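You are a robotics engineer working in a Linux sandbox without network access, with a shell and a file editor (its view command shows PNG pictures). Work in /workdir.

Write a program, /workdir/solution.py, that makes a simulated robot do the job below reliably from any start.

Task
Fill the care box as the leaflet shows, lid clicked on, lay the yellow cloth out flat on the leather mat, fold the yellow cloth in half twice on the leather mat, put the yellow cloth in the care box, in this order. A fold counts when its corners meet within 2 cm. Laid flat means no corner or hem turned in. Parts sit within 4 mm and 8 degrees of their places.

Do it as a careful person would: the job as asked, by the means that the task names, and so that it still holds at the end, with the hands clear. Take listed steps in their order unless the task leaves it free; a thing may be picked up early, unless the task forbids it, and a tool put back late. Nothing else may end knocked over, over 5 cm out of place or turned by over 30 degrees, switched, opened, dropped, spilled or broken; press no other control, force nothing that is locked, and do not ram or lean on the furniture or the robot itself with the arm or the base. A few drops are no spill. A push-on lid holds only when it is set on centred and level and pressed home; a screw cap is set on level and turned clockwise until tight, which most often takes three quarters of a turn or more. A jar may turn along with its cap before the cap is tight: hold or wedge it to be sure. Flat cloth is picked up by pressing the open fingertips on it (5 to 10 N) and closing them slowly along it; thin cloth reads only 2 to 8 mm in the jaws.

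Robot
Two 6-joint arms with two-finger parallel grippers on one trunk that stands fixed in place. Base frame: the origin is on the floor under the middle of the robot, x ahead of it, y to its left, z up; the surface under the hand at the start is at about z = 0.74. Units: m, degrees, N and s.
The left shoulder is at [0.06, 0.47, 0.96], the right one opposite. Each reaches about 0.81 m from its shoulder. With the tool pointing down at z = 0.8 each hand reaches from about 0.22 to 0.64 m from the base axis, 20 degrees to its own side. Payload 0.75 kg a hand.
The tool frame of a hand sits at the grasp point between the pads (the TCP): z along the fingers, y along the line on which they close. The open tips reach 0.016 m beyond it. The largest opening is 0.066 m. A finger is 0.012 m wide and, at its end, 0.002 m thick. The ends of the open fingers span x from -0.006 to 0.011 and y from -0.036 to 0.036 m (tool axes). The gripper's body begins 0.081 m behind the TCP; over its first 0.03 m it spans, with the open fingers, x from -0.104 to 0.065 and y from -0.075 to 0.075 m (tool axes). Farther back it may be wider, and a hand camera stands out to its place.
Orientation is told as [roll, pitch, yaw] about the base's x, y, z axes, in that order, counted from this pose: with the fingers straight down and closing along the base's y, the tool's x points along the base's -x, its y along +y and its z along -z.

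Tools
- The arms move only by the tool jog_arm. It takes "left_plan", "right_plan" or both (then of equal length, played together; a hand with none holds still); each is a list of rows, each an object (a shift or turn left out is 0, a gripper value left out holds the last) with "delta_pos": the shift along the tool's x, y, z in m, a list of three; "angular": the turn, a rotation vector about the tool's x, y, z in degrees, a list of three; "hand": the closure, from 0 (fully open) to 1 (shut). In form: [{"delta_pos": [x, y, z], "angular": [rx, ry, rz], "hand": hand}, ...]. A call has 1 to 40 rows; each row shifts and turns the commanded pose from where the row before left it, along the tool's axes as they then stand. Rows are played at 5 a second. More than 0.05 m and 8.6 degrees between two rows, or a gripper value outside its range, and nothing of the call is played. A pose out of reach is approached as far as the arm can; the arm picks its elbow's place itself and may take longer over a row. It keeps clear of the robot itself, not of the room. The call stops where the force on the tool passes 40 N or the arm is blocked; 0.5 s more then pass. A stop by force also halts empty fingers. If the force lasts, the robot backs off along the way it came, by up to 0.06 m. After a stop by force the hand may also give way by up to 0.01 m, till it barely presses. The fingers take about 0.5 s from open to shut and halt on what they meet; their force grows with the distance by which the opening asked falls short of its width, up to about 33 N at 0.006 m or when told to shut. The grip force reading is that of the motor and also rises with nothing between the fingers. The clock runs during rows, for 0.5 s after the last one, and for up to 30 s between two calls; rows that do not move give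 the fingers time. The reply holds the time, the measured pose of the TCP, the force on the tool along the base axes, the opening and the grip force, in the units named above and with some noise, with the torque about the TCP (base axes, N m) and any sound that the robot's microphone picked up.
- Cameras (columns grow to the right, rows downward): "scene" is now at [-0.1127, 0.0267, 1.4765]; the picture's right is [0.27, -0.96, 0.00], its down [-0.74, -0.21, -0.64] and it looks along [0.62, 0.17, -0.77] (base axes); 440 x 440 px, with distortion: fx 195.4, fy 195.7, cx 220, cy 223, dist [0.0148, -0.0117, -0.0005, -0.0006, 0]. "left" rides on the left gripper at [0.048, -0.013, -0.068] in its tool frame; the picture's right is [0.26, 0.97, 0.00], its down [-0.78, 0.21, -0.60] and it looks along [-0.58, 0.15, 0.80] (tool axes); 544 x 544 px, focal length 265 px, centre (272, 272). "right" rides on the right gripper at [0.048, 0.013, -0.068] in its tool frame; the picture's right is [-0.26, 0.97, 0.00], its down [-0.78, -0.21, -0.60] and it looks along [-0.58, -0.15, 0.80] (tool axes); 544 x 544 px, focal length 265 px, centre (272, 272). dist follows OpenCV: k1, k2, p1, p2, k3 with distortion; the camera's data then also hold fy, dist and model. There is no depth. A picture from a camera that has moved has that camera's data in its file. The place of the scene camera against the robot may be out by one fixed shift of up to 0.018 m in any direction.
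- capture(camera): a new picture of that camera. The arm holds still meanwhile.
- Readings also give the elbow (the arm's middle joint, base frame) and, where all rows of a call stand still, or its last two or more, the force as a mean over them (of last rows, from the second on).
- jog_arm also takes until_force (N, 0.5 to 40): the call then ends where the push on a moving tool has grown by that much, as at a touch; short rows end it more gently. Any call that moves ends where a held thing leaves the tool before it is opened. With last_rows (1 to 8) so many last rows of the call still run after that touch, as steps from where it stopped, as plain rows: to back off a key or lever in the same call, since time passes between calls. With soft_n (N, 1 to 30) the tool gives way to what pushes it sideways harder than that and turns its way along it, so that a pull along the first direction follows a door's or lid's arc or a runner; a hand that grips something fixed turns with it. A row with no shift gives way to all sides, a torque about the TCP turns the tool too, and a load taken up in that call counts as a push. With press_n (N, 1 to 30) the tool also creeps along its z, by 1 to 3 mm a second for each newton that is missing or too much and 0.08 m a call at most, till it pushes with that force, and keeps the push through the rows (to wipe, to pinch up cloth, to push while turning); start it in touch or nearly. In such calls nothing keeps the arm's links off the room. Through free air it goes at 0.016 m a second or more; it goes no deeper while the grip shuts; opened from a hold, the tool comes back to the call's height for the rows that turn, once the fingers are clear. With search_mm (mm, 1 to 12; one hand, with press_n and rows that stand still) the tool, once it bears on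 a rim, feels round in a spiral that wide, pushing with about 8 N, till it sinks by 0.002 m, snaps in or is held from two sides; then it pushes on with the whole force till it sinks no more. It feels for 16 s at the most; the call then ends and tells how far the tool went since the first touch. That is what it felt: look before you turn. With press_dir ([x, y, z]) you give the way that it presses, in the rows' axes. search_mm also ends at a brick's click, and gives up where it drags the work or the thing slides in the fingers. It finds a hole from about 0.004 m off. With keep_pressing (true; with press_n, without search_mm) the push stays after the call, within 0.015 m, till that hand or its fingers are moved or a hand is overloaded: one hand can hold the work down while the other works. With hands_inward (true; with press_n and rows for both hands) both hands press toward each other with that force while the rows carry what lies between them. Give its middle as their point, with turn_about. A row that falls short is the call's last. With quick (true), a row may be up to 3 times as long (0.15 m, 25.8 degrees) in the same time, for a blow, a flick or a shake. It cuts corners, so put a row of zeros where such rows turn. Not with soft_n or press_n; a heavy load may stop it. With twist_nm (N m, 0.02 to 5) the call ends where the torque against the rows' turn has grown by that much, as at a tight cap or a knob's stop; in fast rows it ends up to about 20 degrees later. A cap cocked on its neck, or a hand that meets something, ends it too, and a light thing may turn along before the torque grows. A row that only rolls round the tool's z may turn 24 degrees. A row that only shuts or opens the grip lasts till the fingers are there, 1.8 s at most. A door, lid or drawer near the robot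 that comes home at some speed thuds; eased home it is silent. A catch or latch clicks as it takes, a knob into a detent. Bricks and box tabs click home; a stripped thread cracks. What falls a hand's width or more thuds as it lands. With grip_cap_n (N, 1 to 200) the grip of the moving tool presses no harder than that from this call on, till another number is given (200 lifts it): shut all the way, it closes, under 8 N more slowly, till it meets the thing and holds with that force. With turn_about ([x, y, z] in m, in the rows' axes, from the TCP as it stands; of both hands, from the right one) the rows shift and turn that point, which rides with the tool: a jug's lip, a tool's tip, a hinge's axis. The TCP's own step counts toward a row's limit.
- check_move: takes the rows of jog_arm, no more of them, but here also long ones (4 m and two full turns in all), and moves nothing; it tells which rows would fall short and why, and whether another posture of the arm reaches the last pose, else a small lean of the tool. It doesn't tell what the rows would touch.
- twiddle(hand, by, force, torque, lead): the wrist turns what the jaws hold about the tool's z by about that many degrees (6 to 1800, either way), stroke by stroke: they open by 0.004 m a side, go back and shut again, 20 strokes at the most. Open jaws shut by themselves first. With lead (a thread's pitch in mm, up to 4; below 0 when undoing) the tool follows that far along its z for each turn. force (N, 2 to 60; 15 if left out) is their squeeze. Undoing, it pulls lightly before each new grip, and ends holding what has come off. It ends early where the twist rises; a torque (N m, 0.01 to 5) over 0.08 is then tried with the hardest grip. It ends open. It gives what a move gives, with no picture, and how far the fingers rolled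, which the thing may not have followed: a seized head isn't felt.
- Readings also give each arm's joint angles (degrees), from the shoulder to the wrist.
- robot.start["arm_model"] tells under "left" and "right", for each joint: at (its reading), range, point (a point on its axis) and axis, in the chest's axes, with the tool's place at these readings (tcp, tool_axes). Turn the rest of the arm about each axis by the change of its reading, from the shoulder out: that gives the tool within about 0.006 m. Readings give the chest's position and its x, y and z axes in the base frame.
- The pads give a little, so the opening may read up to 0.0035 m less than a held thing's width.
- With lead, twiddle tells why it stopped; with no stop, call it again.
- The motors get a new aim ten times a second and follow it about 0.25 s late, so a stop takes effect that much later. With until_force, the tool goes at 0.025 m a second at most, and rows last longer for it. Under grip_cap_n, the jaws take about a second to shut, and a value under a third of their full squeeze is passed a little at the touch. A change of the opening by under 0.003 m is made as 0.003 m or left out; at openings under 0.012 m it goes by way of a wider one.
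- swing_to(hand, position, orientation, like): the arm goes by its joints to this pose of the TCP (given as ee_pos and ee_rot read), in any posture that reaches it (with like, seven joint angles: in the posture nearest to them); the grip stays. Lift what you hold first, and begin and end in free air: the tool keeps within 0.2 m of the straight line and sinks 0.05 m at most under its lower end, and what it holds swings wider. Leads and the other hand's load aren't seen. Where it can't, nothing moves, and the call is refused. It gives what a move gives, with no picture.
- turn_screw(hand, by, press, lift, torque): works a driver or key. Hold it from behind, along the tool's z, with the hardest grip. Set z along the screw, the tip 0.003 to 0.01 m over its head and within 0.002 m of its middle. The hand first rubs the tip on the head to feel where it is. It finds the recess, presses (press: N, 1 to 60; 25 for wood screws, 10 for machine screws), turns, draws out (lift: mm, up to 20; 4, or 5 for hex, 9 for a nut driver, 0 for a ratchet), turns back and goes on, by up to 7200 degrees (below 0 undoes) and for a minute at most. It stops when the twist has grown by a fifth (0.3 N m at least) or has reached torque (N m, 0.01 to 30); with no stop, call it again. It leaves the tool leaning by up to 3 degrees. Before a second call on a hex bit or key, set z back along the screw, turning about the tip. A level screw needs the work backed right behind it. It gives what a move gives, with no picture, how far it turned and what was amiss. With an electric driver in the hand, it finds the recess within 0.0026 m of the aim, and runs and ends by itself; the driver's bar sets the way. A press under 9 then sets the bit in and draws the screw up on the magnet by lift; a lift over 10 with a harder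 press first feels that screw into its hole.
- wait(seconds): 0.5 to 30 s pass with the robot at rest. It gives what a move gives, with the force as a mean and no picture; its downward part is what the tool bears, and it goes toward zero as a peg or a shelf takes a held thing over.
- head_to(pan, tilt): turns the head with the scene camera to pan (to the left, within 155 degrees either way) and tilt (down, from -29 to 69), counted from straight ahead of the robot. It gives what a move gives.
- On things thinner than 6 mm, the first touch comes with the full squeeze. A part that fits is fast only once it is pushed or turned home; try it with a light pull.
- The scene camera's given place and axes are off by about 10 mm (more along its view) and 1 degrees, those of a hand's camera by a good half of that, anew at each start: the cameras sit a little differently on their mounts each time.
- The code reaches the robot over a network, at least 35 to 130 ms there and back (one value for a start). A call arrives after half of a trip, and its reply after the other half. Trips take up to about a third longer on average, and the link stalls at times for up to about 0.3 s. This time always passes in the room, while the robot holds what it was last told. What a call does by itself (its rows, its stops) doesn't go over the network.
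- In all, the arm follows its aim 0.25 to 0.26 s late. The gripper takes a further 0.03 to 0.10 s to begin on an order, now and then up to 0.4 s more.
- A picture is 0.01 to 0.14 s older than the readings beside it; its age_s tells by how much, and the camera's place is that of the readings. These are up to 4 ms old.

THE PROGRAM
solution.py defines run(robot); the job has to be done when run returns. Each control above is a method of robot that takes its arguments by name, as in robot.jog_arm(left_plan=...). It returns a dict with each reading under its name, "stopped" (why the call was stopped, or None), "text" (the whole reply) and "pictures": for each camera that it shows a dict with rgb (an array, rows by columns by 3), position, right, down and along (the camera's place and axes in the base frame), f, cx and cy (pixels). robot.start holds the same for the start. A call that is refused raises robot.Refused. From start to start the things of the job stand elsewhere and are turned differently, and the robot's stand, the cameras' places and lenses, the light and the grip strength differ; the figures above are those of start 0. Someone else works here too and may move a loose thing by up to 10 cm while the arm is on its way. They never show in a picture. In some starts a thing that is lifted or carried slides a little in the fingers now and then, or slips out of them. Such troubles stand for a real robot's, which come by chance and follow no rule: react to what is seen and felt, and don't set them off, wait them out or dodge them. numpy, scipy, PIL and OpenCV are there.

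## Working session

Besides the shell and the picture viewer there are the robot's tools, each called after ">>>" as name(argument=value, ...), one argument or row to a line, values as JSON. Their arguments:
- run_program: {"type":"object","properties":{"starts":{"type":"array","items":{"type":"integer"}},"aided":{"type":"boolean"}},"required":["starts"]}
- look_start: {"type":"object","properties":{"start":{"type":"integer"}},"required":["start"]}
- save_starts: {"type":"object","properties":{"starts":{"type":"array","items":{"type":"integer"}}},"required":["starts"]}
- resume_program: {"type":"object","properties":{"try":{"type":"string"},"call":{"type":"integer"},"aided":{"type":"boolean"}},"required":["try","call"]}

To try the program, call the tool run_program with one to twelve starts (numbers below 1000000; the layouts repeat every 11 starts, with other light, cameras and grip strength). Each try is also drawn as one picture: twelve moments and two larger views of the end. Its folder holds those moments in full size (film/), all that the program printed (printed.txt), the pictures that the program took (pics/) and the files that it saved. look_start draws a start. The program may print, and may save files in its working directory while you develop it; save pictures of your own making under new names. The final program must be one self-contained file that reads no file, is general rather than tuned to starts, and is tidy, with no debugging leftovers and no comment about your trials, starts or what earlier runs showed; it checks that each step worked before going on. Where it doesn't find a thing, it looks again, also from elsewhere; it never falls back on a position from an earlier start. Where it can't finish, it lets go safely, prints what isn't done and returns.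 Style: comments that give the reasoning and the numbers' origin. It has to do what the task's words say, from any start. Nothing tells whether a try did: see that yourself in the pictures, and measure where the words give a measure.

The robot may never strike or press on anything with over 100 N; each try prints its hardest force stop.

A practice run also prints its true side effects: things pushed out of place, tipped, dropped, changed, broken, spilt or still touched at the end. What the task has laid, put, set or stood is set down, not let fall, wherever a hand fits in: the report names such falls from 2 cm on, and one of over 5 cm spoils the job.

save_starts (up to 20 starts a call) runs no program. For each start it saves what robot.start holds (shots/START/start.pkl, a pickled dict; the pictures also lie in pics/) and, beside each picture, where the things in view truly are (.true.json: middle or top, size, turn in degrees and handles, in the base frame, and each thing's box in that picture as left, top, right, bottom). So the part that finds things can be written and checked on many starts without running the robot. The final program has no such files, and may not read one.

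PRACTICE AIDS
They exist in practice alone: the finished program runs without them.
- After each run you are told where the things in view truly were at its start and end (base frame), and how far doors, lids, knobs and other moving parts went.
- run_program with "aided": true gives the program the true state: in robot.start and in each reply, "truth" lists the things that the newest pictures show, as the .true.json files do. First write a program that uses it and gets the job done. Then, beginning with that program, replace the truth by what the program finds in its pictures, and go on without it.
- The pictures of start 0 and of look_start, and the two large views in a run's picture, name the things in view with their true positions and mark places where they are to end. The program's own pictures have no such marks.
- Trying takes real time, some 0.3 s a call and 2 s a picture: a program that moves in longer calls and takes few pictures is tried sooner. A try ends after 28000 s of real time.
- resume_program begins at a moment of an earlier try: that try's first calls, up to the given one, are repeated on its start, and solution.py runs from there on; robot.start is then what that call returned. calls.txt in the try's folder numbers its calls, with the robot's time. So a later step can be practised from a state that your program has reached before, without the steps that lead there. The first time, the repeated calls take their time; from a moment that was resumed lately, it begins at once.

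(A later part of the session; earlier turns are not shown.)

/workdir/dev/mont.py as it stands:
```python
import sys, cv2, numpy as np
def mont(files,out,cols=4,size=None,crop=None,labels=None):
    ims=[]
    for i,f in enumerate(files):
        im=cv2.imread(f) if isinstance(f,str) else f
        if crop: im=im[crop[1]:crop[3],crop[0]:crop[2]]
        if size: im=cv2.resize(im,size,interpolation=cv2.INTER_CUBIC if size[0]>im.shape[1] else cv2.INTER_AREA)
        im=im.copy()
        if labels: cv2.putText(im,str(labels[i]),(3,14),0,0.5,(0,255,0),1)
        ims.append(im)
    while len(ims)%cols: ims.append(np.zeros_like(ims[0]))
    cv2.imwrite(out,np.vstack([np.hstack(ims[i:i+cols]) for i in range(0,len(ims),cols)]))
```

```bash
cd /workdir; cat src/b_motion.py; cat dev/t_st.py dev/ex.py dev/t_all.py dev/lib.py
```

```text
# ----------------------------------------------------------------------------
# Arms
# ----------------------------------------------------------------------------
CLEAR_Z = 0.86       # the TCP, and a part that it holds, pass over all that lies about
PARKED = {"left": np.array([0.33, 0.47, 1.08]), "right": np.array([0.33, -0.42, 1.08])}


class Arm:
    """Closed-form model of one arm, and its true pose against the read one.

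    The link sizes are those of robot.start["arm_model"].  The true joint angles
    differ from the read ones by an offset each, and the fingers sit a little off
    the TCP; `offsets` holds these nine numbers, which are fitted to pictures.
    """

    UPPER, UPPER_SKEW = np.hypot(0.06, 0.3), np.degrees(np.arctan2(0.06, 0.3))
    FORE, HAND = 0.3, 0.2
    REACH = 0.588        # shoulder to wrist; straight is 0.606, where the arm is limp

    def __init__(self, side, start):
        self.side = side
        self.sign = -1.0 if side == "left" else 1.0      # the arms mirror each other
        self.shoulder = np.add(start["arm_model"][side]["point"][1], start["chest position"]).round(3)
        self.offsets = np.zeros(9)

    def forward(self, q):
        base = about_z(self.sign * q[0])
        fore = base @ about_y(q[1] + q[2])
        axes = fore @ about_z(self.sign * q[3]) @ about_y(q[4]) @ about_z(self.sign * q[5])
        elbow = self.shoulder + self.UPPER * (base @ about_y(q[1] + self.UPPER_SKEW))[:, 2]
        return elbow + self.FORE * fore[:, 2] + self.HAND * axes[:, 2], axes

    def stretch(self, pos, axes):
        """Distance from the shoulder to the wrist."""
        return norm(pos - self.HAND * axes[:, 2] - self.shoulder)

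    def inverse(self, pos, axes):
        """Joint angles with the elbow up and the forearm rolled by less than a quarter turn."""
        wrist = pos - self.HAND * axes[:, 2] - self.shoulder
        a, b = self.UPPER, self.FORE
        bend = np.arccos(np.clip((wrist @ wrist - a * a - b * b) / (2 * a * b), -1, 1))
        upper = np.degrees(np.arctan2(np.hypot(wrist[0], wrist[1]), wrist[2])
                           - np.arctan2(b * np.sin(bend), a + b * np.cos(bend)))
        bend = np.degrees(bend)
        m = (about_z(bearing(wrist)) @ about_y(upper + bend)).T @ axes
        roll = wrap(bearing(m[:, 2]), 180)
        m = about_z(-roll) @ m
        return np.array([self.sign * bearing(wrist), upper - self.UPPER_SKEW, bend + self.UPPER_SKEW,
                         self.sign * roll, bearing([m[2, 2], m[0, 2]]), self.sign * bearing([m[1, 1], m[1, 0]])])

    def shifted(self, pos, axes, by):
        """The pose after each joint has turned `by` further."""
        q = self.inverse(pos, axes)
        (p0, a0), (p1, a1) = self.forward(q), self.forward(q + by)
        return pos + p1 - p0, a1 @ a0.T @ axes

    def true_pose(self, pos, axes):
        pos, axes = self.shifted(pos, axes, self.offsets[:6])
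        return pos + axes @ self.offsets[6:], axes

    def read_pose(self, pos, axes):
        return self.shifted(pos - axes @ self.offsets[6:], axes, -self.offsets[:6])

    def outward(self, pos):
        """Bearing of a place from the shoulder."""
        return bearing(np.asarray(pos)[:2] - self.shoulder[:2])

    def reaches(self, pos, axes):
        """Within reach, with some degrees to spare.  The wrist may be straight only in the arm's plane."""
        q = self.inverse(pos, axes)
        return (0.2 < self.stretch(pos, axes) <= self.REACH and q[1] < 69 and q[4] < 120 and abs(q[5]) < 168
                and abs(q[3]) < (70 if q[4] > 15 else 3))

    def leaning(self, tip, yaw, level=False, least=0.0, reach=REACH):
        """The most upright tool axes that bring the fingertips to `tip`.

        With `level` the hand leans about its closing line only, so that both
        fingertips are equally high.
        """
        toward = self.outward(tip)
        if level:
            toward = yaw if abs(wrap(yaw - toward)) <= 90 else yaw + 180
        for tilt in np.arange(least, 70, 1.0):
            axes = attitude(yaw, tilt, toward)
            pos = tip - TIP * axes[:, 2]
            if self.stretch(pos, axes) <= reach and self.inverse(pos, axes)[1] < 67:
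                break
        return axes


class Body:
    """Moves the hands between true poses.

    jog_arm takes steps from the commanded pose, so that pose is tracked here.
    Each joint's command leads the way it goes by its friction (`lead`, -1 to 1),
    and carries a `trim` for what the readings show to be left over.
    """

    def __init__(self, robot):
        self.robot = robot
        self.state, self.heard = robot.start, ""
        self.arms = {h: Arm(h, robot.start) for h in HANDS}
        self.command, self.aim, self.trim, self.lead, self.angles, self.pressed_at = {}, {}, {}, {}, {}, {}
        for hand in HANDS:
            self.resync(hand)

    def reading(self, hand):
        turn = Rotation.from_euler("xyz", self.state[hand + "_ee_rot"], degrees=True)
        return np.array(self.state[hand + "_ee_pos"]), turn.as_matrix() @ FINGERS_DOWN

    def pose(self, hand):
        return self.arms[hand].true_pose(*self.reading(hand))

    def fingertips(self, hand):
        pos, axes = self.pose(hand)
        return pos + TIP * axes[:, 2]

    def width(self, hand):
        return self.state[hand + "_width"]

    def resync(self, hand):
        """After a stop the command stands where the tool does."""
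        self.command[hand] = self.reading(hand)
        self.aim[hand] = self.pose(hand)
        self.angles[hand] = self.arms[hand].inverse(*self.reading(hand))
        self.trim[hand], self.lead[hand], self.pressed_at[hand] = np.zeros(6), np.zeros(6), np.inf

    def line(self, hand, start, goal, step, turn=7.0, count=None):
        """Poses along a straight line; the roll goes the way the wrist can turn."""
        arm, ends = self.arms[hand], []
        for pos, axes in (start, goal):
            yaw, tilt, toward = attitude_parts(axes)
            out = arm.outward(pos - arm.HAND * axes[:, 2])
            ends.append(np.r_[pos, out + wrap(yaw - out), tilt * heading(toward)[:2]])
        gap = ends[1] - ends[0]
        count = count or int(np.ceil(max(norm(gap[:3]) / step, norm(gap[3:]) / turn, 1)))
        points = [ends[0] + gap * k / count for k in range(1, count + 1)]
        return [(v[:3], attitude(v[3], norm(v[4:]), bearing(v[4:]))) for v in points]

    def rows(self, hand, poses):
        """jog_arm rows for true poses; advances the tracked command."""
        arm, trim, rows = self.arms[hand], self.trim[hand], []
        for pos, axes in poses:
            self.aim[hand] = (pos, axes)
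            pos, axes = arm.read_pose(pos, axes)
            angles = arm.inverse(pos, axes) + trim
            self.lead[hand] = np.clip(self.lead[hand] + wrap(angles - self.angles[hand]) / 0.2, -1, 1)
            self.angles[hand] = angles
            # The shoulder's friction and sag grow with the load, so with the reach.
            out = norm((pos - arm.shoulder)[:2])
            friction = np.array([0.08, 0.1 + 1.1 * out, 0.2, 0.15, 0.15, 0.05])
            sag = np.array([0, max(2.4 * out - 0.55, 0), 0, 0, 0, 0])
            pos, axes = arm.shifted(pos, axes, trim + self.lead[hand] * friction - sag)
            beyond = arm.stretch(pos, axes) - 0.600      # a command out of reach would be lost
            if beyond > 0:
                pos = pos - beyond * unit(pos - arm.HAND * axes[:, 2] - arm.shoulder)
            last_pos, last_axes = self.command[hand]
            shift, turn = last_axes.T @ (pos - last_pos), rot_vec(last_axes.T @ axes)
            shift *= min(1.0, 0.049 / max(norm(shift), 1e-9))         # a row's limits
            turn *= min(1.0, np.radians(8.4) / max(norm(turn), 1e-9))
            self.command[hand] = (last_pos + last_axes @ shift, last_axes @ rot(turn))
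            rows.append({"delta_pos": shift.tolist(), "angular": np.degrees(turn).tolist()})
        return rows

    def play(self, plans, **options):
        """Plays rows for one or both hands.  Returns why it was stopped, if it was."""
        count = max(len(rows) for rows in plans.values())
        for first in range(0, count, 40):
            size = min(40, count - first)
            call = {h + "_plan": (rows[first:first + size] + [{}] * size)[:size] for h, rows in plans.items()}
            self.state = self.robot.jog_arm(**call, **options)
            self.heard += self.state.get("heard") or ""
            if self.state["stopped"]:
                break
        for hand in plans:
            height = self.pose(hand)[0][2]
            sunk = (height - self.aim[hand][0][2]) * UP
            if self.state["stopped"] or norm(self.command[hand][0] - self.reading(hand)[0] + sunk) > 0.04:
                self.resync(hand)
            elif "press_n" in options or height > self.pressed_at[hand] + 0.005:
                # A press moves the command down by itself; how far past the contact shows once the hand has risen.
                self.command[hand] = self.command[hand][0] + sunk, self.command[hand][1]
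                self.pressed_at[hand] = np.inf
                if "press_n" in options:
                    self.aim[hand], self.pressed_at[hand] = raised(self.aim[hand], sunk[2]), height
                    self.angles[hand] = self.arms[hand].inverse(*self.arms[hand].read_pose(*self.aim[hand])) + self.trim[hand]
        return self.state["stopped"]

    def move(self, hand, *way, step=0.04, opening=None, **options):
        """Moves one hand through (position, axes) way points."""
        poses = []
        for pos, axes in way:
            start = poses[-1] if poses else self.aim[hand]
            poses += self.line(hand, start, (np.asarray(pos, float), axes), step)
        rows = self.rows(hand, poses)
        if opening is not None:
            rows[0]["hand"] = 1 - opening / MAX_OPEN
        return self.play({hand: rows}, **options)

    def shift(self, hand, by, **options):
        pos, axes = self.aim[hand]
        return self.move(hand, (pos + by, axes), **options)

    def move_both(self, *way, step=0.03, **options):
        """Moves both hands in step through {hand: (position, axes)} way points."""
        poses, last = {h: [] for h in HANDS}, dict(self.aim)
        for goal in way:
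            goal = {h: (np.asarray(goal[h][0], float), goal[h][1]) for h in HANDS}
            count = max(len(self.line(h, last[h], goal[h], step)) for h in HANDS)
            for hand in HANDS:
                poses[hand] += self.line(hand, last[hand], goal[hand], step, count=count)
            last = goal
        return self.play({h: self.rows(h, poses[h]) for h in HANDS}, **options)

    def settle(self, *hands, within=0.0015, tries=4):
        """Trims the command until the hands are read at their aims."""
        for _ in range(tries):
            plans = {}
            for hand in hands:
                arm, (pos, axes), (now, now_axes) = self.arms[hand], self.aim[hand], self.pose(hand)
                if norm(pos - now) > within or norm(rot_vec(axes @ now_axes.T)) > 7 * within:
                    miss = wrap(arm.inverse(pos, axes) - arm.inverse(now, now_axes))
                    self.trim[hand] = np.clip(self.trim[hand] + 0.8 * miss, -4, 4)
                    plans[hand] = self.rows(hand, [self.aim[hand]])
            if not plans:
                return
            self.play(plans)

    def set_opening(self, hands, opening, rows=1, **options):
        plans = {}
        for hand in hands:
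            widths = np.linspace(self.width(hand), opening, rows + 1)[1:]
            plans[hand] = [{"hand": float(np.clip(1 - w / MAX_OPEN, 0, 1))} for w in widths]
        return self.play(plans, **options)

    def shut(self, hand, force):
        """Closes the fingers and returns the width of what they meet."""
        self.play({hand: [{"hand": 1.0}]}, grip_cap_n=force)
        self.play({hand: [{}]})
        return self.width(hand)

    def press(self, hand, force, rows, **options):
        """Plays rows while the hand presses straight down."""
        down = self.reading(hand)[1].T @ -UP
        return self.play({hand: rows}, press_n=force, press_dir=down.tolist(), **options)

    def lower(self, hand, pose, above=0.004, within=0.001):
        """Comes down to a pose, squaring up the hand a little above it."""
        stopped = self.move(hand, raised(pose, above), step=0.02)
        self.settle(hand, within=within)
        return stopped or self.move(hand, pose, step=0.006)

    def back_off(self, *hands):
        """Lets go without flinging anything, and rises clear."""
        for hand in hands:
            self.set_opening([hand], min(self.width(hand) + 0.014, MAX_OPEN))
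            if self.aim[hand][0][2] < CLEAR_Z - 0.01:
                self.move(hand, (at_height(self.aim[hand][0], CLEAR_Z), self.aim[hand][1]), step=0.02)
        self.set_opening(hands, MAX_OPEN, grip_cap_n=200)

    def travel(self, hand, pos, axes, **options):
        """Goes to a pose by way of a height that clears everything on the table."""
        (now, now_axes), way = self.aim[hand], []
        if norm((pos - now)[:2]) > 0.03 or norm(rot_vec(now_axes.T @ axes)) > 0.3:
            if now[2] < CLEAR_Z - 0.01:
                way.append((at_height(now, CLEAR_Z), now_axes))
            if pos[2] < CLEAR_Z - 0.01:
                way.append((at_height(pos, CLEAR_Z), axes))
        return self.move(hand, *way, (pos, axes), **options)

    def park(self, *hands):
        """Takes the hands out of the scene camera's view of the table."""
        plans = {}
        for hand in hands or HANDS:
            (now, now_axes), goal = self.aim[hand], (PARKED[hand], attitude(0))
            if norm(now - goal[0]) > 0.03:
                above = (at_height(now, max(now[2], CLEAR_Z + 0.04)), now_axes)
                plans[hand] = self.rows(hand, self.line(hand, self.aim[hand], above, 0.04)
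                                        + self.line(hand, above, goal, 0.045))
        if plans:
            self.play(plans)


from t_all import *
def finish(c,tray):
    for _ in range(3):
        sheet = c.look(tray, 0.28, tray[2] - c.z + 0.005); tell("stowed", sheet)
        gap = at_height(tray - sheet.centre, 0)
        if norm(gap) < 0.012 and abs(sheet.yaw)<15: break
        start = sheet.centre + 0.02 * unit(gap)
        c.slide(start, start + gap, -90+sheet.yaw/2, -sheet.yaw)
def scoop(c,sheet,tray,opening=0.024,deep=0.008,lean=48,high=0.036,side=0.0):
    body=c.body
    spine = at_height(sheet.edge(sheet.centre-side*sheet.ahead, sheet.left), c.z - 0.001)
    axes = attitude(sheet.yaw, lean, sheet.yaw - 90); low=axes[:, 1] * np.sign(-axes[2, 1])
    pos, axes = at_tips(spine + 0.015 * sheet.left - (opening / 2 + 0.002) * low, axes)
    c.come_down("left", (pos, axes), opening, within=0.002)
    c.rub("left", 4, (pos - (0.015 + deep) * sheet.left + 0.001 * UP, axes), step=0.004); probe("under")
    body.resync("left"); pos = body.aim["left"][0]
    rows = body.rows("left", body.line("left", (pos, axes), (pos + 0.3 * opening * low, axes), 1, count=4))
< truncated lines 301-365 >
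...d(open('/workdir/shots/0/start.pkl','rb'))
        if len(robot.start.get('pictures',{}))<3:
            st=dict(robot.start)
            if 'left_ee_pos' not in st: st=dict(robot.wait(seconds=0.5))
            st['arm_model']=s0['arm_model']; st['pictures']=s0['pictures']; robot.start=st
        s.r=REC[0]=Rec(robot); lib.print=note; s.b=LBody(s.r); s.e=Eyes(s.b); f=f'/workdir/dev/cal/{START}.pkl'
        if os.path.exists(f) and not survey:
            c=pickle.load(open(f,'rb')); restore(c,s.b.arms,s.e.cameras); s.e.mat=c['mat']; s.e.box=c['box']
            for h in HANDS: s.b.resync(h)
            s.b.park() if robot.start['time']==0 else 0
            if robot.start['time']==0: s.b.state=s.r.head_to(pan=12,tilt=53)
        else:
            s.e.survey(); pickle.dump(calstate(s.e),open(f,"wb"))
    def cap(s,cam,tag=''):
        s.r.tag=tag; v=View(s.r.capture(camera=cam)['pictures'][cam],s.e.cameras[cam]); s.r.tag=''; return v
    def T(s,name): return T(s.r.truth,name)
    def cloth(s,tag=''):
        s.cap('scene',tag); c=s.T('yellow cloth'); C=np.array(c['own_corners'])
        print(s.r.n,tag,'cloth',(C*1000).round().astype(int).tolist(),c.get('lies_open'),c.get('top_z'),{k:v for k,v in c.items() if k not in('own_corners','lies_open','top_z','name','corners','box','centre')} or '')
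        s.off=s.e.mat[:3]-np.array([0.455,0.195+0.05*(START%11==8),0.742]); return C+s.off[:C.shape[1]]
    def st(s,h,tag=''):
        S=s.b.state; print(s.r.n,tag,h,'t',S['time'],'tip',s.b.fingertips(h),'F',S[h+'_wrist_force'],'w',S[h+'_width'],S[h+'_finger_force'],{k:v for k,v in S.items() if not k.startswith(('left','right','chest','head','t','pic','stopped'))} or '')
    def save(s): pickle.dump({'pics':s.r.pics,'start':s.r.start,'cal':calstate(s.e),'log':s.b.__dict__.get('log'),'slog':s.b.__dict__.get('slog')},open('data.pkl','wb'))
    def P(s,h,tip,yaw,least=0,R=None,level=False):
        tip=np.array(tip,float); R=s.b.arms[h].leaning(tip,yaw,level,least) if R is None else R; return tip-TIP*R[:,2],R
def main(go,**k):
    def run(robot):
        x=X(robot,**k)
        try: go(x)
        except Exception as e: note(traceback.format_exc()); print(repr(e))
        finally: x.save()
    return run
def pinch(x,h,p,yaw,w=0.036,zt=0.741,press=6,n=6,cap=False,R=None,least=0,roll=0,sweep=0,soft=None,tag='',gcap=200,wend=0.0):
    b=x.b; A=b.arms[h]; A.REACH=0.575; pos,R=x.P(h,at_height(p,zt),yaw,R=R,level=True,least=least); del A.REACH
    R=R@rot([np.radians(roll-sweep),0,0]); cx=0.004-0.0045*np.clip(R[2,0]/0.15,-1,1); pos=at_height(p,zt)-TIP*R[:,2]-cx*R[:,0]
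    b.travel(h,pos+0.03*UP,R,opening=w); b.move(h,(pos+0.012*UP,R),step=0.02); b.settle(h,within=0.001,tries=3)
    b.move(h,(pos+0.001*UP,R),step=0.01)
    o=dict(press_n=press,press_dir=(R.T@-UP).tolist())
    if soft: o['soft_n']=soft
    b.play({h:[{}]*5},**o)
    a=b.pose(h)[1]; t0=b.fingertips(h)+cx*a[:,0]; F=b.state[h+'_wrist_force'][2]
    if cap==True: x.cap(h,'pressed')
    o.pop('soft_n',0); w0=b.width(h)
    rows=[{'hand':float(1-(wend+(w0-wend)*(1-k/n))/MAX_OPEN)} for k in range(1,n+1)]; o['grip_cap_n']=gcap
    if sweep:
        for r in rows[:n*2//3]: r['angular']=[2*sweep/(n*2//3),0,0]
        o['turn_about']=[0,0,TIP]
    if b.play({h:rows},**o): b.play({h:[rows[-1],{}]},**o)
    a2=b.pose(h)[1]
    print(x.r.n,tag,h[0],'tilt %.0f roll %.1f>%.1f'%(attitude_parts(R)[1],-np.degrees(a[2,1]),-np.degrees(a2[2,1])),(1000*(t0-at_height(p,zt))).round().astype(int),'F',F,'W',b.width(h),b.state[h+'_finger_force'])
    if cap: x.cap(h,tag or 'closed')
    return 0.0007<b.width(h)<0.025
def tipdir(x,view,c,z=0.742,r=0.03):
    """dev: direction in which the corner at c points, from the cloth mask"""
    a=np.arange(0,360,3.); P=at_height(c,z)+r*np.stack([heading(t) for t in a]); m=sample(view.mask('cloth'),view.project(P))
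    v=(m[:,None]*np.stack([heading(t) for t in a])).sum(0); return bearing(-v),m.mean()*360
def pickyaw(x,h,p,d):
    out=x.b.arms[h].outward(p); return min((d+180,d),key=lambda y:abs(wrap(y-out))-(40 if y==d+180 else 0))
def release(x,hands,w=0.03,up=0.05):
    b=x.b; b.set_opening(hands,w,3)
    b.play({h:b.rows(h,b.line(h,b.aim[h],(b.aim[h][0]+up*UP,b.aim[h][1]),0.015)) for h in hands})

def getcorner(x,h,c,dist=0.22):
    v=x.e.look(h,at_height(c,0.742),dist); cs=seen_corners(v,Area.around(c,0.12,0.0007),0.742)
    k=min(cs,key=lambda k:norm((k.tip-at_height(c,0.742))[:2])); print('corner',k.tip,[round(bearing(a)) for a in k.hems],np.round(k.lengths,3)); return k
def hempinch(x,h,k,i,w=0.05,along=None,inn=0.012,**o):
    p=k.tip+(along or w/2+0.009)*k.hems[i]+inn*k.hems[1-i]; yaw=bearing(k.hems[i])+90; out=x.b.arms[h].outward(p)
    yaw=out+wrap(yaw-out,180); return pinch(x,h,p,yaw,w=w,**o)
def two(x,xx,z,yc,d,yl=0,yr=0): return {'left':x.P('left',[xx,yc+d/2,z],yl),'right':x.P('right',[xx,yc-d/2,z],yr)}

def mk(C,i):
    """corner object from true corners"""
    t=at_height(C[i],0.743); return Corner(t,[unit(at_height(C[(i+d)%4]-C[i],0)) for d in(1,-1)],[.3,.3])
def top(x,tag,c=(0.41,0.19),dist=0.42):
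    x.b.park('right'); x.r.tag=tag; v=x.e.look('left',at_height(c,0.74),dist,yaw=0,tilt=-8); x.r.tag=''; return v
def slide(x,h,p0,p1,zt=0.744,press=4,w=0.0,yaw=None,tag=''):
    b=x.b; A=b.arms[h]; A.REACH=0.57; p0=at_height(p0,zt); p1=at_height(p1,zt)
    yaw=A.outward(p0) if yaw is None else yaw
    far=max((p0,p1),key=lambda p:norm((p-A.shoulder)[:2])); R=A.leaning(far,yaw,w>0); del A.REACH
    cx=0.004-0.0045*np.clip(R[2,0]/0.15,-1,1); pos=p0-TIP*R[:,2]-cx*R[:,0]
    b.travel(h,pos+0.03*UP,R,opening=w); b.move(h,(pos+0.008*UP,R),step=0.02); b.settle(h,within=0.002,tries=2); b.move(h,(pos+0.001*UP,R),step=0.01)
    o=dict(press_n=press,press_dir=(R.T@-UP).tolist()); n=int(np.ceil(norm(p1-p0)/0.006))
    b.play({h:[{}]*3+[{'delta_pos':(R.T@(p1-p0)/n).tolist()}]*n},**o)
    t=b.fingertips(h)+cx*R[:,0]; print(x.r.n,tag,'slide miss',(1000*(t-p1)).round(),b.state[h+'_wrist_force'])
    b.shift(h,0.03*UP,step=0.015)
def nextjob():
    f='/workdir/dev/queue.txt'; L=[l for l in open(f).read().split('\n') if l.strip()]
    open(f,'w').write('\n'.join(L[1:])); print('JOB',L[0]); return eval('dict(%s)'%L[0])
def laydown(x,hands,v,theta,L=0.135,end=0.012,drag=0.0,log=True,top=0.165,back=0,th0=0):
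    """hands hold a crest; lift, then lay down moving along v"""
    b=x.b; p0={h:(b.fingertips(h),b.pose(h)[1]) for h in hands}; ax=np.cross(UP,v)
    def at(d,z,th=0):
        g={}
        for h in hands:
            R=rot(np.radians(th)*ax)@p0[h][1]; g[h]=(p0[h][0]+(d-back*(z!=top or d!=0))*v+z*UP-TIP*R[:,2],R)
        return g
    def go(*way,step):
        if len(hands)==2: b.move_both(*way,step=step)
        else: b.move(hands[0],*[w[hands[0]] for w in way],step=step)
    go(at(0,top),step=0.015)
    if log: x.cloth('up')
    go(at(1e-6,top-0.005,th0),*[at(0.01+(L+drag-0.01)*t,L+(end-L)*t,th0+(theta-th0)*t) for t in np.linspace(0,1,6)],step=0.012)
    print('lag',[((b.aim[h][0]-b.pose(h)[0])*1000).round().tolist() for h in hands],[b.width(h) for h in hands])
    if log: x.cloth('down')
def letgo(x,hands,w=0.02,back=0.04):
    b=x.b; b.set_opening(hands,w,3)
    b.play({h:b.rows(h,b.line(h,b.aim[h],(b.aim[h][0]-back*b.aim[h][1][:,2],b.aim[h][1]),0.012)) for h in hands})
def gaps(C,pairs): print('gaps',[((C[i]-C[j])[:2]*1000).round().astype(int).tolist() for i,j in pairs])
def scoop(x,h,p,d,lean=45,w=0.025,run=0.035,before=0.012,press=5,zt=0.742,flip=False,cap=True,close=True,step=0.004,spin=0,tag=''):
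    """lower finger slides on the mat along d, starting `before` ahead of edge point p"""
    b=x.b; d=unit(at_height(d,0)); out=b.arms[h].outward(p); yaw=out+wrap(bearing(d)+90-out,180)+180*flip
    R=attitude(yaw+spin,lean,bearing(d)); s=-np.sign(R[2,1])
    off=np.array([0.004,s*(w/2+0.002),TIP]); pos=at_height(p,zt)-before*d-R@off
    b.travel(h,pos+0.02*UP,R,opening=w); b.move(h,(pos+0.008*UP,R),step=0.02); b.settle(h,within=0.002,tries=2); b.move(h,(pos+0.001*UP,R),step=0.01)
    o=dict(press_n=press,press_dir=(R.T@-UP).tolist()); n=int(np.ceil(run/step))
    b.play({h:[{}]*3+[{'delta_pos':(R.T@d*run/n).tolist()}]*n},**o)
    a,A=b.pose(h); print('scoop',tag,((a+A@off-at_height(p,zt))*1000).round(),b.state[h+'_wrist_force'])
    if cap: x.cap(h,tag)
    if not close: return
    n=4; b.play({h:[{'hand':float(1-w*(1-k/n)/MAX_OPEN),'delta_pos':[0,s*w/2/n*0.9,0]} for k in range(1,n+1)]+[{}]}); print('W',b.width(h)); b.resync(h)

def quiet(x):
    x.cap('scene','q'); return np.array(x.T('yellow cloth')['own_corners'])+x.e.mat[:3]-np.array([0.455,0.195+0.05*(START%11==8),0.742])
def edgegrip(x,h,p,d,w=0.044,gap=0.004,pin=0.0,press=8,zt=0.743,roll=1.5,gcap=5,n=6,flip=False,lean=0,cap=True,tag=''):
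    """outer finger on the mat `gap` outside edge point p, inner finger on the cloth; d points inward"""
    b=x.b; A=b.arms[h]; d=unit(at_height(d,0)); out=A.outward(p); yaw=out+wrap(bearing(d)+90-out,180)+180*flip
    c=at_height(p,zt)+(w/2-gap)*d; A.REACH=0.575; R=A.leaning(c,yaw,True,lean); del A.REACH
    R=rot(np.radians(-roll)*np.cross(UP,d))@R; cx=0.004-0.0045*np.clip(R[2,0]/0.15,-1,1); pos=c-TIP*R[:,2]-cx*R[:,0]
    b.travel(h,pos+0.03*UP,R,opening=w); b.move(h,(pos+0.012*UP,R),step=0.02); b.settle(h,within=0.001,tries=3); b.move(h,(pos+0.001*UP,R),step=0.01)
    o=dict(press_n=press,press_dir=(R.T@-UP).tolist()); b.play({h:[{}]*5},**o); t0=b.fingertips(h)+cx*R[:,0]
    if cap: x.cap(h,'pressed')
    w0=b.width(h); rows=[{'hand':float(1-w0*(1-k/n)/MAX_OPEN),'delta_pos':(R.T@d*pin*w/2/n).tolist()} for k in range(1,n+1)]; o['grip_cap_n']=gcap
    if b.play({h:rows+[{}]},**o): b.play({h:[{'hand':1.0},{}]},**o)
    print(x.r.n,tag,h[0],'tilt %.0f'%attitude_parts(R)[1],(1000*(t0-c)).round(),'moved',(1000*(b.fingertips(h)+cx*R[:,0]-t0)@d).round(),'W',b.width(h),b.state[h+'_finger_force'])
    if cap: x.cap(h,'closed')
    return 0.0007<b.width(h)<0.025
def carry(x,h,p1,R1,height,n=10,step=0.015):
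    b=x.b; p0,R0=b.fingertips(h),b.pose(h)[1]; way=[]; rv=rot_vec(R1@R0.T)
    for t in np.linspace(0,1,n+1)[1:]:
        R=rot(rv*t)@R0; p=p0+(p1-p0)*(1-np.cos(np.pi*t))/2+height*np.sin(np.pi*t)*UP; way.append((p-TIP*R[:,2],R))
    return way
def spin(x,h,c0,c1,yaw0,by,w=0.066,press=4,zt=0.75):
    b=x.b; R=attitude(yaw0); pos=at_height(c0,zt)+TIP*UP-0.004*R[:,0]
    b.travel(h,pos+0.03*UP,R,opening=w); b.move(h,(pos+0.008*UP,R),step=0.02); b.settle(h,within=0.002,tries=2); b.move(h,(pos,R),step=0.01)
    n=int(np.ceil(max(abs(by)/6,norm(np.subtract(c1,c0)[:2])/0.006))); rows=[{}]*3; d=at_height(np.subtract(c1,c0),0)/n
    for k in range(n): rows.append({'delta_pos':(attitude(yaw0+by*k/n).T@d).tolist(),'angular':[0,0,-by/n]})
    b.play({h:rows},press_n=press); print('spin',b.fingertips(h),np.round(attitude_parts(b.pose(h)[1])),b.state[h+'_wrist_force'])
    b.shift(h,0.04*UP,step=0.015)
from ex import *
def tr(x,tag):
    """true corners by the newest picture"""
    if not x.r.truth: return
    c=[o for o in x.r.truth if o['name']=='yellow cloth']
    if not c: return note('TRUE',tag,'unseen')
    c=c[0]; C=np.array(c['own_corners'])
    g=lambda i,j:((C[i]-C[j])[:2]*1000).round().astype(int).tolist()
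    note('TRUE',tag,(C*1000).round().astype(int).tolist(),c.get('lies_open'),c.get('top_z'),'' if tag=='flat' else [g(0,3),g(1,2)]+([] if tag=='once' else [g(0,1),g(3,2)]))
def kit(x):
    k=Kit(x.b,x.e)
    for part in (TIN,LID,BRUSH):
        k.fill(part); note('IN',part.name)
    x.b.park(); note('KIT DONE')
def cloth(x,first=0,last=9):
    c=Cloth(x.b,x.e); s=None
    if first<=0: s=c.lay_out(); tr(x,'flat')
    if first<=1<=last: s=c.fold_once(s or c.look(c.middle,0.42)); tr(x,'once')
    if first<=2<=last: s=c.fold_twice(s or c.look(c.middle,0.34,0.001)); tr(x,'twice')
    if first<=3<=last: c.stow(s or c.look(c.middle+[0,0.07,0],0.28,0.004)); tr(x,'in')
    x.b.park()
import sys,pickle,time,glob
import builtins
REC=[None]
def note(*a):
    with open('notes.txt','a') as f: builtins.print(REC[0].n if REC[0] else '',*a,file=f)
def probe(tag):
    r=REC[0]; r.tag='probe '+tag; r.capture(camera='scene'); r.tag=''
    c=[o for o in r.truth or [] if o['name']=='yellow cloth']
    if c:
        C=np.array(c[0]['own_corners'])*1000; note('   P',tag,C[3].round().astype(int).tolist(),'rel ABC',(C[:3]-C[3]).round().astype(int).tolist(),c[0].get('lies_open'))
def tell(tag,s):
    mm=lambda a:(1000*np.array(a)).round().astype(int).tolist()
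    c=[o for o in REC[0].truth or [] if o['name']=='yellow cloth']; t=''
    if c:
        c=c[0]; C=np.array(c['own_corners'])[:,:2]; d=np.linalg.norm(C[:,None]-C,axis=2); u=np.sort(d[np.triu_indices(4,1)])
        t='TRUE %s z%d '%(c.get('lies_open'),1000*c['top_z'])+str(mm(u if tag=='flat' else u[:2] if tag=='once' else u))
    note(tag,'%.3f'%s.share,mm(s.sides),mm(s.diagonals),s.angles.round().astype(int).tolist(),mm(s.centre[:2]),round(s.yaw),t)
for f in sorted(glob.glob('/workdir/src/[a-y]_*.py')): exec(compile(open(f).read(),f,'exec'))
np.set_printoptions(precision=3,suppress=True,linewidth=200)
sys.path.insert(0,'/workdir/dev')
from mont import mont
def load(run): return pickle.load(open(glob.glob(f'/workdir/runs/{run}/data.pkl')[0],'rb'))
def T(truth,name): return [o for o in truth if o['name']==name][0]
def rd(st,h): return np.array(st[h+'_ee_pos']),Rotation.from_euler('xyz',st[h+'_ee_rot'],degrees=True).as_matrix()@FINGERS_DOWN
def setup(d):
    st=d['start']; arms={h:Arm(h,st) for h in HANDS}
    cams={h:Camera(st['pictures'][h],arms[h],rd(st,h)) for h in HANDS}; cams['scene']=Camera(st['pictures']['scene'])
    return arms,cams
def draw(view,pts=(),scale=2,cols=((0,255,0),(0,0,255),(255,0,0),(255,255,0))):
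    im=cv2.resize(np.clip(view.rgb[...,::-1],0,255).astype(np.uint8),None,fx=scale,fy=scale,interpolation=cv2.INTER_CUBIC)
    for P,c in zip(pts,cols):
        for p in np.reshape(P,(-1,2)):
            if np.all(abs(p)<2000): cv2.circle(im,tuple(np.round(((p+0.5)*scale-0.5)*16).astype(int)),int(12*scale**0.5),c,-1,cv2.LINE_AA,4)
    return im
def views(run):
    d=load(run); arms,cams=setup(d); c=d['cal']
    for h in HANDS: arms[h].offsets=c['off'][h]
    for n,(a,b,m) in c['cams'].items(): cams[n].error=a; cams[n].grey=b; cams[n].mount=m
    for h in HANDS:
        P=[p for p in d['pics'][:18] if p['cam']==h]
        if len(P)>5: cams[h].fingers=cv2.dilate(np.float32(np.max([p['rgb'] for p in P],0).mean(2)<0.5*cams[h].grey[2]),np.ones((9,9)))
    return d,(lambda i:View(d['pics'][i],cams[d['pics'][i]['cam']]))

def tpose(d,i,name,start):
    t=[o for o in d['pics'][i]['truth'] if o['name']==name]
    if not t: return None
    t=t[0]; m=d['cal']['mat']; p=at_height(t['centre'],t['foot_top_z'][1])-[0.455,0.195+0.05*(start%11==8),0.742]
    return np.r_[placed(m,p),t['yaw']+m[3],t['tilt'],0]

def tpose_(t,d,start):
    m=d['cal']['mat']; return placed(m,at_height(t['centre'],t['foot_top_z'][1])-[0.455,0.195+0.05*(start%11==8),0.742])
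```

```bash
cd /workdir; cat dev/t_st.py; sed -n 1,50p dev/ex.py; cat src/a_geometry.py
```

```text
from t_all import *
def finish(c,tray):
    for _ in range(3):
        sheet = c.look(tray, 0.28, tray[2] - c.z + 0.005); tell("stowed", sheet)
        gap = at_height(tray - sheet.centre, 0)
        if norm(gap) < 0.012 and abs(sheet.yaw)<15: break
        start = sheet.centre + 0.02 * unit(gap)
        c.slide(start, start + gap, -90+sheet.yaw/2, -sheet.yaw)
def scoop(c,sheet,tray,opening=0.024,deep=0.008,lean=48,high=0.036,side=0.0):
    body=c.body
    spine = at_height(sheet.edge(sheet.centre-side*sheet.ahead, sheet.left), c.z - 0.001)
    axes = attitude(sheet.yaw, lean, sheet.yaw - 90); low=axes[:, 1] * np.sign(-axes[2, 1])
    pos, axes = at_tips(spine + 0.015 * sheet.left - (opening / 2 + 0.002) * low, axes)
    c.come_down("left", (pos, axes), opening, within=0.002)
    c.rub("left", 4, (pos - (0.015 + deep) * sheet.left + 0.001 * UP, axes), step=0.004); probe("under")
    body.resync("left"); pos = body.aim["left"][0]
    rows = body.rows("left", body.line("left", (pos, axes), (pos + 0.3 * opening * low, axes), 1, count=4))
    for row, width in zip(rows, np.linspace(opening, 0, 5)[1:]): row["hand"] = 1 - width / MAX_OPEN
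    body.play({"left": rows + [{}]}); note("   scoop", body.width("left")); probe("shut"); body.resync("left"); c.most=lean
    for point in [[tray[0], spine[1] + 0.03, c.z + 0.015], tray+[0,-0.14,high], tray + [0, -0.09, high], tray + [0, -0.04, 0.03], tray + [0, 0.015, 0.017]]:
        c.carry({"left": c.trailing(np.array(point)-[side,0,0])}, step=0.015); probe("in")
    c.let_go(["left"], 0.03, 0.0); finish(c,tray)
def clamp(c,sheet,tray,turn=-90,over=0.036,opening=0.05,deep=0.024,inside=0.016,lean=45,high=0.045,zz=-0.004,yaw=0):
    body=c.body; edge=c.eyes.mat[0]-0.215
    place=np.array([edge-over+0.073,0.17,sheet.centre[2]])
    c.slide(sheet.centre,at_height([0.36,0.17],place[2]),sheet.yaw-60-turn/2,1.03*turn-sheet.yaw)
    sheet=c.look(at_height([0.36,0.17],place[2]),0.28,0.004); tell('turned',sheet)
    c.slide(sheet.centre+[0.015,0,0],place+[0.015,0,0],0,-sheet.yaw)
    sheet=c.look(place,0.28,0.002); tell('over',sheet); probe('over')
    corner=sheet.corners[3]; note('corner',corner)
    axes=attitude(0,lean,-90); spot=np.array([min(corner[0]+inside,edge-0.014),corner[1]-deep,c.z+zz])
    pose=at_tips(spot,axes)
    body.travel('left',pose[0]+[0,0.055,0.04],axes,opening=opening); body.move('left',(pose[0]+[0,0.05,0],axes),step=0.015); body.settle('left',within=0.002)
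    body.move('left',pose,step=0.01); body.settle('left',within=0.002,tries=2); c.eyes.shoot('left')
    body.set_opening(['left'],0,5); body.play({'left':[{}]}); note('   clamp',body.width('left')); probe('shut'); c.eyes.shoot('left'); c.most=lean
    x1=tray[0]-0.03
    c.carry({'left':at_tips(spot+[0.005,0.005,0.03],axes)},step=0.012)
    for point in [[edge+0.06,spot[1]+0.03,c.z+0.035],[x1,0.34,c.z+high],[x1,tray[1]-0.09,c.z+high],[x1,tray[1]-0.04,c.z+0.04],[x1,tray[1]+0.015,tray[2]+0.017]]:
        c.carry({"left": c.trailing(np.array(point))}, step=0.015); probe("in")
    c.let_go(["left"], 0.04, 0.0); finish(c,tray)
def go(x):
    c=Cloth(x.b,x.e); b=x.b; J=nextjob(); f=eval(J.pop('f'))
    tray=placed(x.e.find_box(),[*TRAY,BOX_FLOOR-BOX_HEIGHT])
    s=c.look(np.array([tray[0],c.middle[1],c.z]),0.28,0.004); tell('turned',s); f(c,s,tray,**J); tr(x,'in')
"""dev harness: Body+Eyes with logging, and state kept for resume_program"""
import sys; sys.path.insert(0,'/workdir/dev')
from lib import *
import lib,os,re,traceback
START=int(re.search(r'start(\d+)',os.getcwd()).group(1)) if 'start' in os.getcwd() else -1
class Rec:
    def __init__(s,robot): s.r=robot; s.start=robot.start; s.Refused=robot.Refused; s.pics=[]; s.state=robot.start; s.truth=None; s.tag=''; s.n=0; s.last={}
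    def capture(s,camera):
        r=s.r.capture(camera=camera); s.n+=1; pic=r['pictures'][camera]; pic['cam']=camera; pic['tag']=s.tag or ' '.join(f.name for f in traceback.extract_stack()[-5:-2] if f.name not in('go','run','shoot'))[-22:]; pic['n']=s.n
        pic['state']={k:v for k,v in s.state.items() if k not in('pictures','truth','text')}
        pic['truth']=s.truth=r.get('truth'); s.pics.append(pic); return r
    def __getattr__(s,k):
        f=getattr(s.r,k)
        def g(**a):
            s.n+=1; s.state=f(**a)
            if s.state.get('stopped') and 'until_force' not in a and 'search_mm' not in a: note('STOP',s.n,s.state['stopped'].split(';')[0][8:90])
            odd=[l for l in s.state.get('text','').split('\n') if l and not l.startswith(('left','right','chest','head','time','heard','stopped','stops so far'))and 'stops so far' not in l]
            if odd and not s.state.get('stopped'): note('TEXT',odd,[k for k in s.state if not k.startswith(('left','right','chest','head','t','pic','stopped'))])
            if s.state.get('heard'): note('HEARD',s.n,s.state['heard'])
            return s.state
        return g
def calstate(e): return dict(off={h:e.body.arms[h].offsets for h in HANDS},cams={n:(c.error,c.grey,getattr(c,'mount',None)) for n,c in e.cameras.items()},fingers={n:c.fingers for n,c in e.cameras.items()},mat=e.mat,box=e.box)
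def restore(c,arms,cams):
    for h in HANDS: arms[h].offsets=c['off'][h]
    for n,(a,b,m) in c['cams'].items(): cams[n].error=a; cams[n].grey=b; cams[n].mount=m
    for n,f in c.get('fingers',{}).items(): cams[n].fingers=f
class LBody(Body):
    def play(s,plans,**o):
        before={h:s.reading(h) for h in plans}; cmd={h:s.command[h] for h in plans}
        r=Body.play(s,plans,**o)
        s.__dict__.setdefault('log',[]).extend(dict(h=h,n=s.robot.n,cmd=cmd[h],before=before[h],read=s.reading(h),o=o,stop=r,rows=len(plans[h])) for h in plans)
        return r
    def settle(s,*hands,**k):
        n=s.robot.n; m0=[s.aim[h][0]-s.pose(h)[0] for h in hands]; Body.settle(s,*hands,**k)
        s.__dict__.setdefault('slog',[]).extend((h,s.robot.n-n,m,s.aim[h][0]-s.pose(h)[0],k) for h,m in zip(hands,m0))
class X:
    def __init__(s,robot,survey=False):
        s0=pickle.load(open('/workdir/shots/0/start.pkl','rb'))
        if len(robot.start.get('pictures',{}))<3:
            st=dict(robot.start)
            if 'left_ee_pos' not in st: st=dict(robot.wait(seconds=0.5))
            st['arm_model']=s0['arm_model']; st['pictures']=s0['pictures']; robot.start=st
        s.r=REC[0]=Rec(robot); lib.print=note; s.b=LBody(s.r); s.e=Eyes(s.b); f=f'/workdir/dev/cal/{START}.pkl'
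        if os.path.exists(f) and not survey:
            c=pickle.load(open(f,'rb')); restore(c,s.b.arms,s.e.cameras); s.e.mat=c['mat']; s.e.box=c['box']
            for h in HANDS: s.b.resync(h)
            s.b.park() if robot.start['time']==0 else 0
            if robot.start['time']==0: s.b.state=s.r.head_to(pan=12,tilt=53)
        else:
            s.e.survey(); pickle.dump(calstate(s.e),open(f,"wb"))
import copy
import itertools

import cv2
import numpy as np
from scipy import ndimage
from scipy.optimize import least_squares
from scipy.spatial.transform import Rotation

# ----------------------------------------------------------------------------
# Geometry helpers.  Lengths are metres, angles degrees unless a name says rad.
# ----------------------------------------------------------------------------
UP = np.array([0.0, 0.0, 1.0])
FINGERS_DOWN = np.diag([-1.0, 1.0, -1.0])      # tool axes at roll, pitch, yaw = 0
HANDS = ("left", "right")
TIP = 0.016                                    # fingertips beyond the TCP
PAD = np.array([0.004, 0.0, TIP])              # the middle between the fingertips, in tool axes
MAX_OPEN = 0.066


class Trouble(Exception):
    """A step cannot be finished."""


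class Miss(Exception):
    """One attempt at a step went wrong; the step is begun again."""


def rot(vec_rad):
    """Rotation matrix of a rotation vector."""
    x, y, z = vec_rad
    angle = np.sqrt(x * x + y * y + z * z)
    if angle < 1e-12:
        return np.eye(3)
    k = np.array([[0, -z, y], [z, 0, -x], [-y, x, 0]]) / angle
    return np.eye(3) + np.sin(angle) * k + (1 - np.cos(angle)) * k @ k


def rot_vec(matrix):
    return Rotation.from_matrix(matrix).as_rotvec()


def about_z(deg):
    c, s = np.cos(np.radians(deg)), np.sin(np.radians(deg))
    return np.array([[c, -s, 0], [s, c, 0], [0, 0, 1.0]])


def about_y(deg):
    c, s = np.cos(np.radians(deg)), np.sin(np.radians(deg))
    return np.array([[c, 0, s], [0, 1.0, 0], [-s, 0, c]])


def heading(deg):
    """Level unit vector."""
    return about_z(deg)[:, 0]


def bearing(vec):
    return np.degrees(np.arctan2(vec[1], vec[0]))


def wrap(deg, period=360.0):
    return (deg + period / 2) % period - period / 2


def norm(vec):
    return float(np.linalg.norm(vec))


def unit(vec):
    return np.asarray(vec, float) / max(norm(vec), 1e-12)


def at_height(point, z):
    return np.array([point[0], point[1], z])


def attitude(yaw, tilt=0.0, toward=0.0):
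    """Tool axes: turned by yaw, then leant so that the fingers point `toward`."""
    return about_z(toward) @ about_y(-tilt) @ about_z(yaw - toward) @ FINGERS_DOWN


def attitude_parts(axes):
    """The inverse of attitude()."""
    tilt = np.degrees(np.arccos(np.clip(-axes[2, 2], -1, 1)))
    toward = bearing(axes[:, 2])
    upright = about_z(toward) @ about_y(tilt) @ about_z(-toward) @ axes
    return bearing(-upright[:, 0]), tilt, toward


def at_tips(point, axes):
    """The pose that has its fingertips at a point."""
    return np.asarray(point, float) - axes @ PAD, axes


def raised(pose, by):
    return pose[0] + by * UP, pose[1]
```

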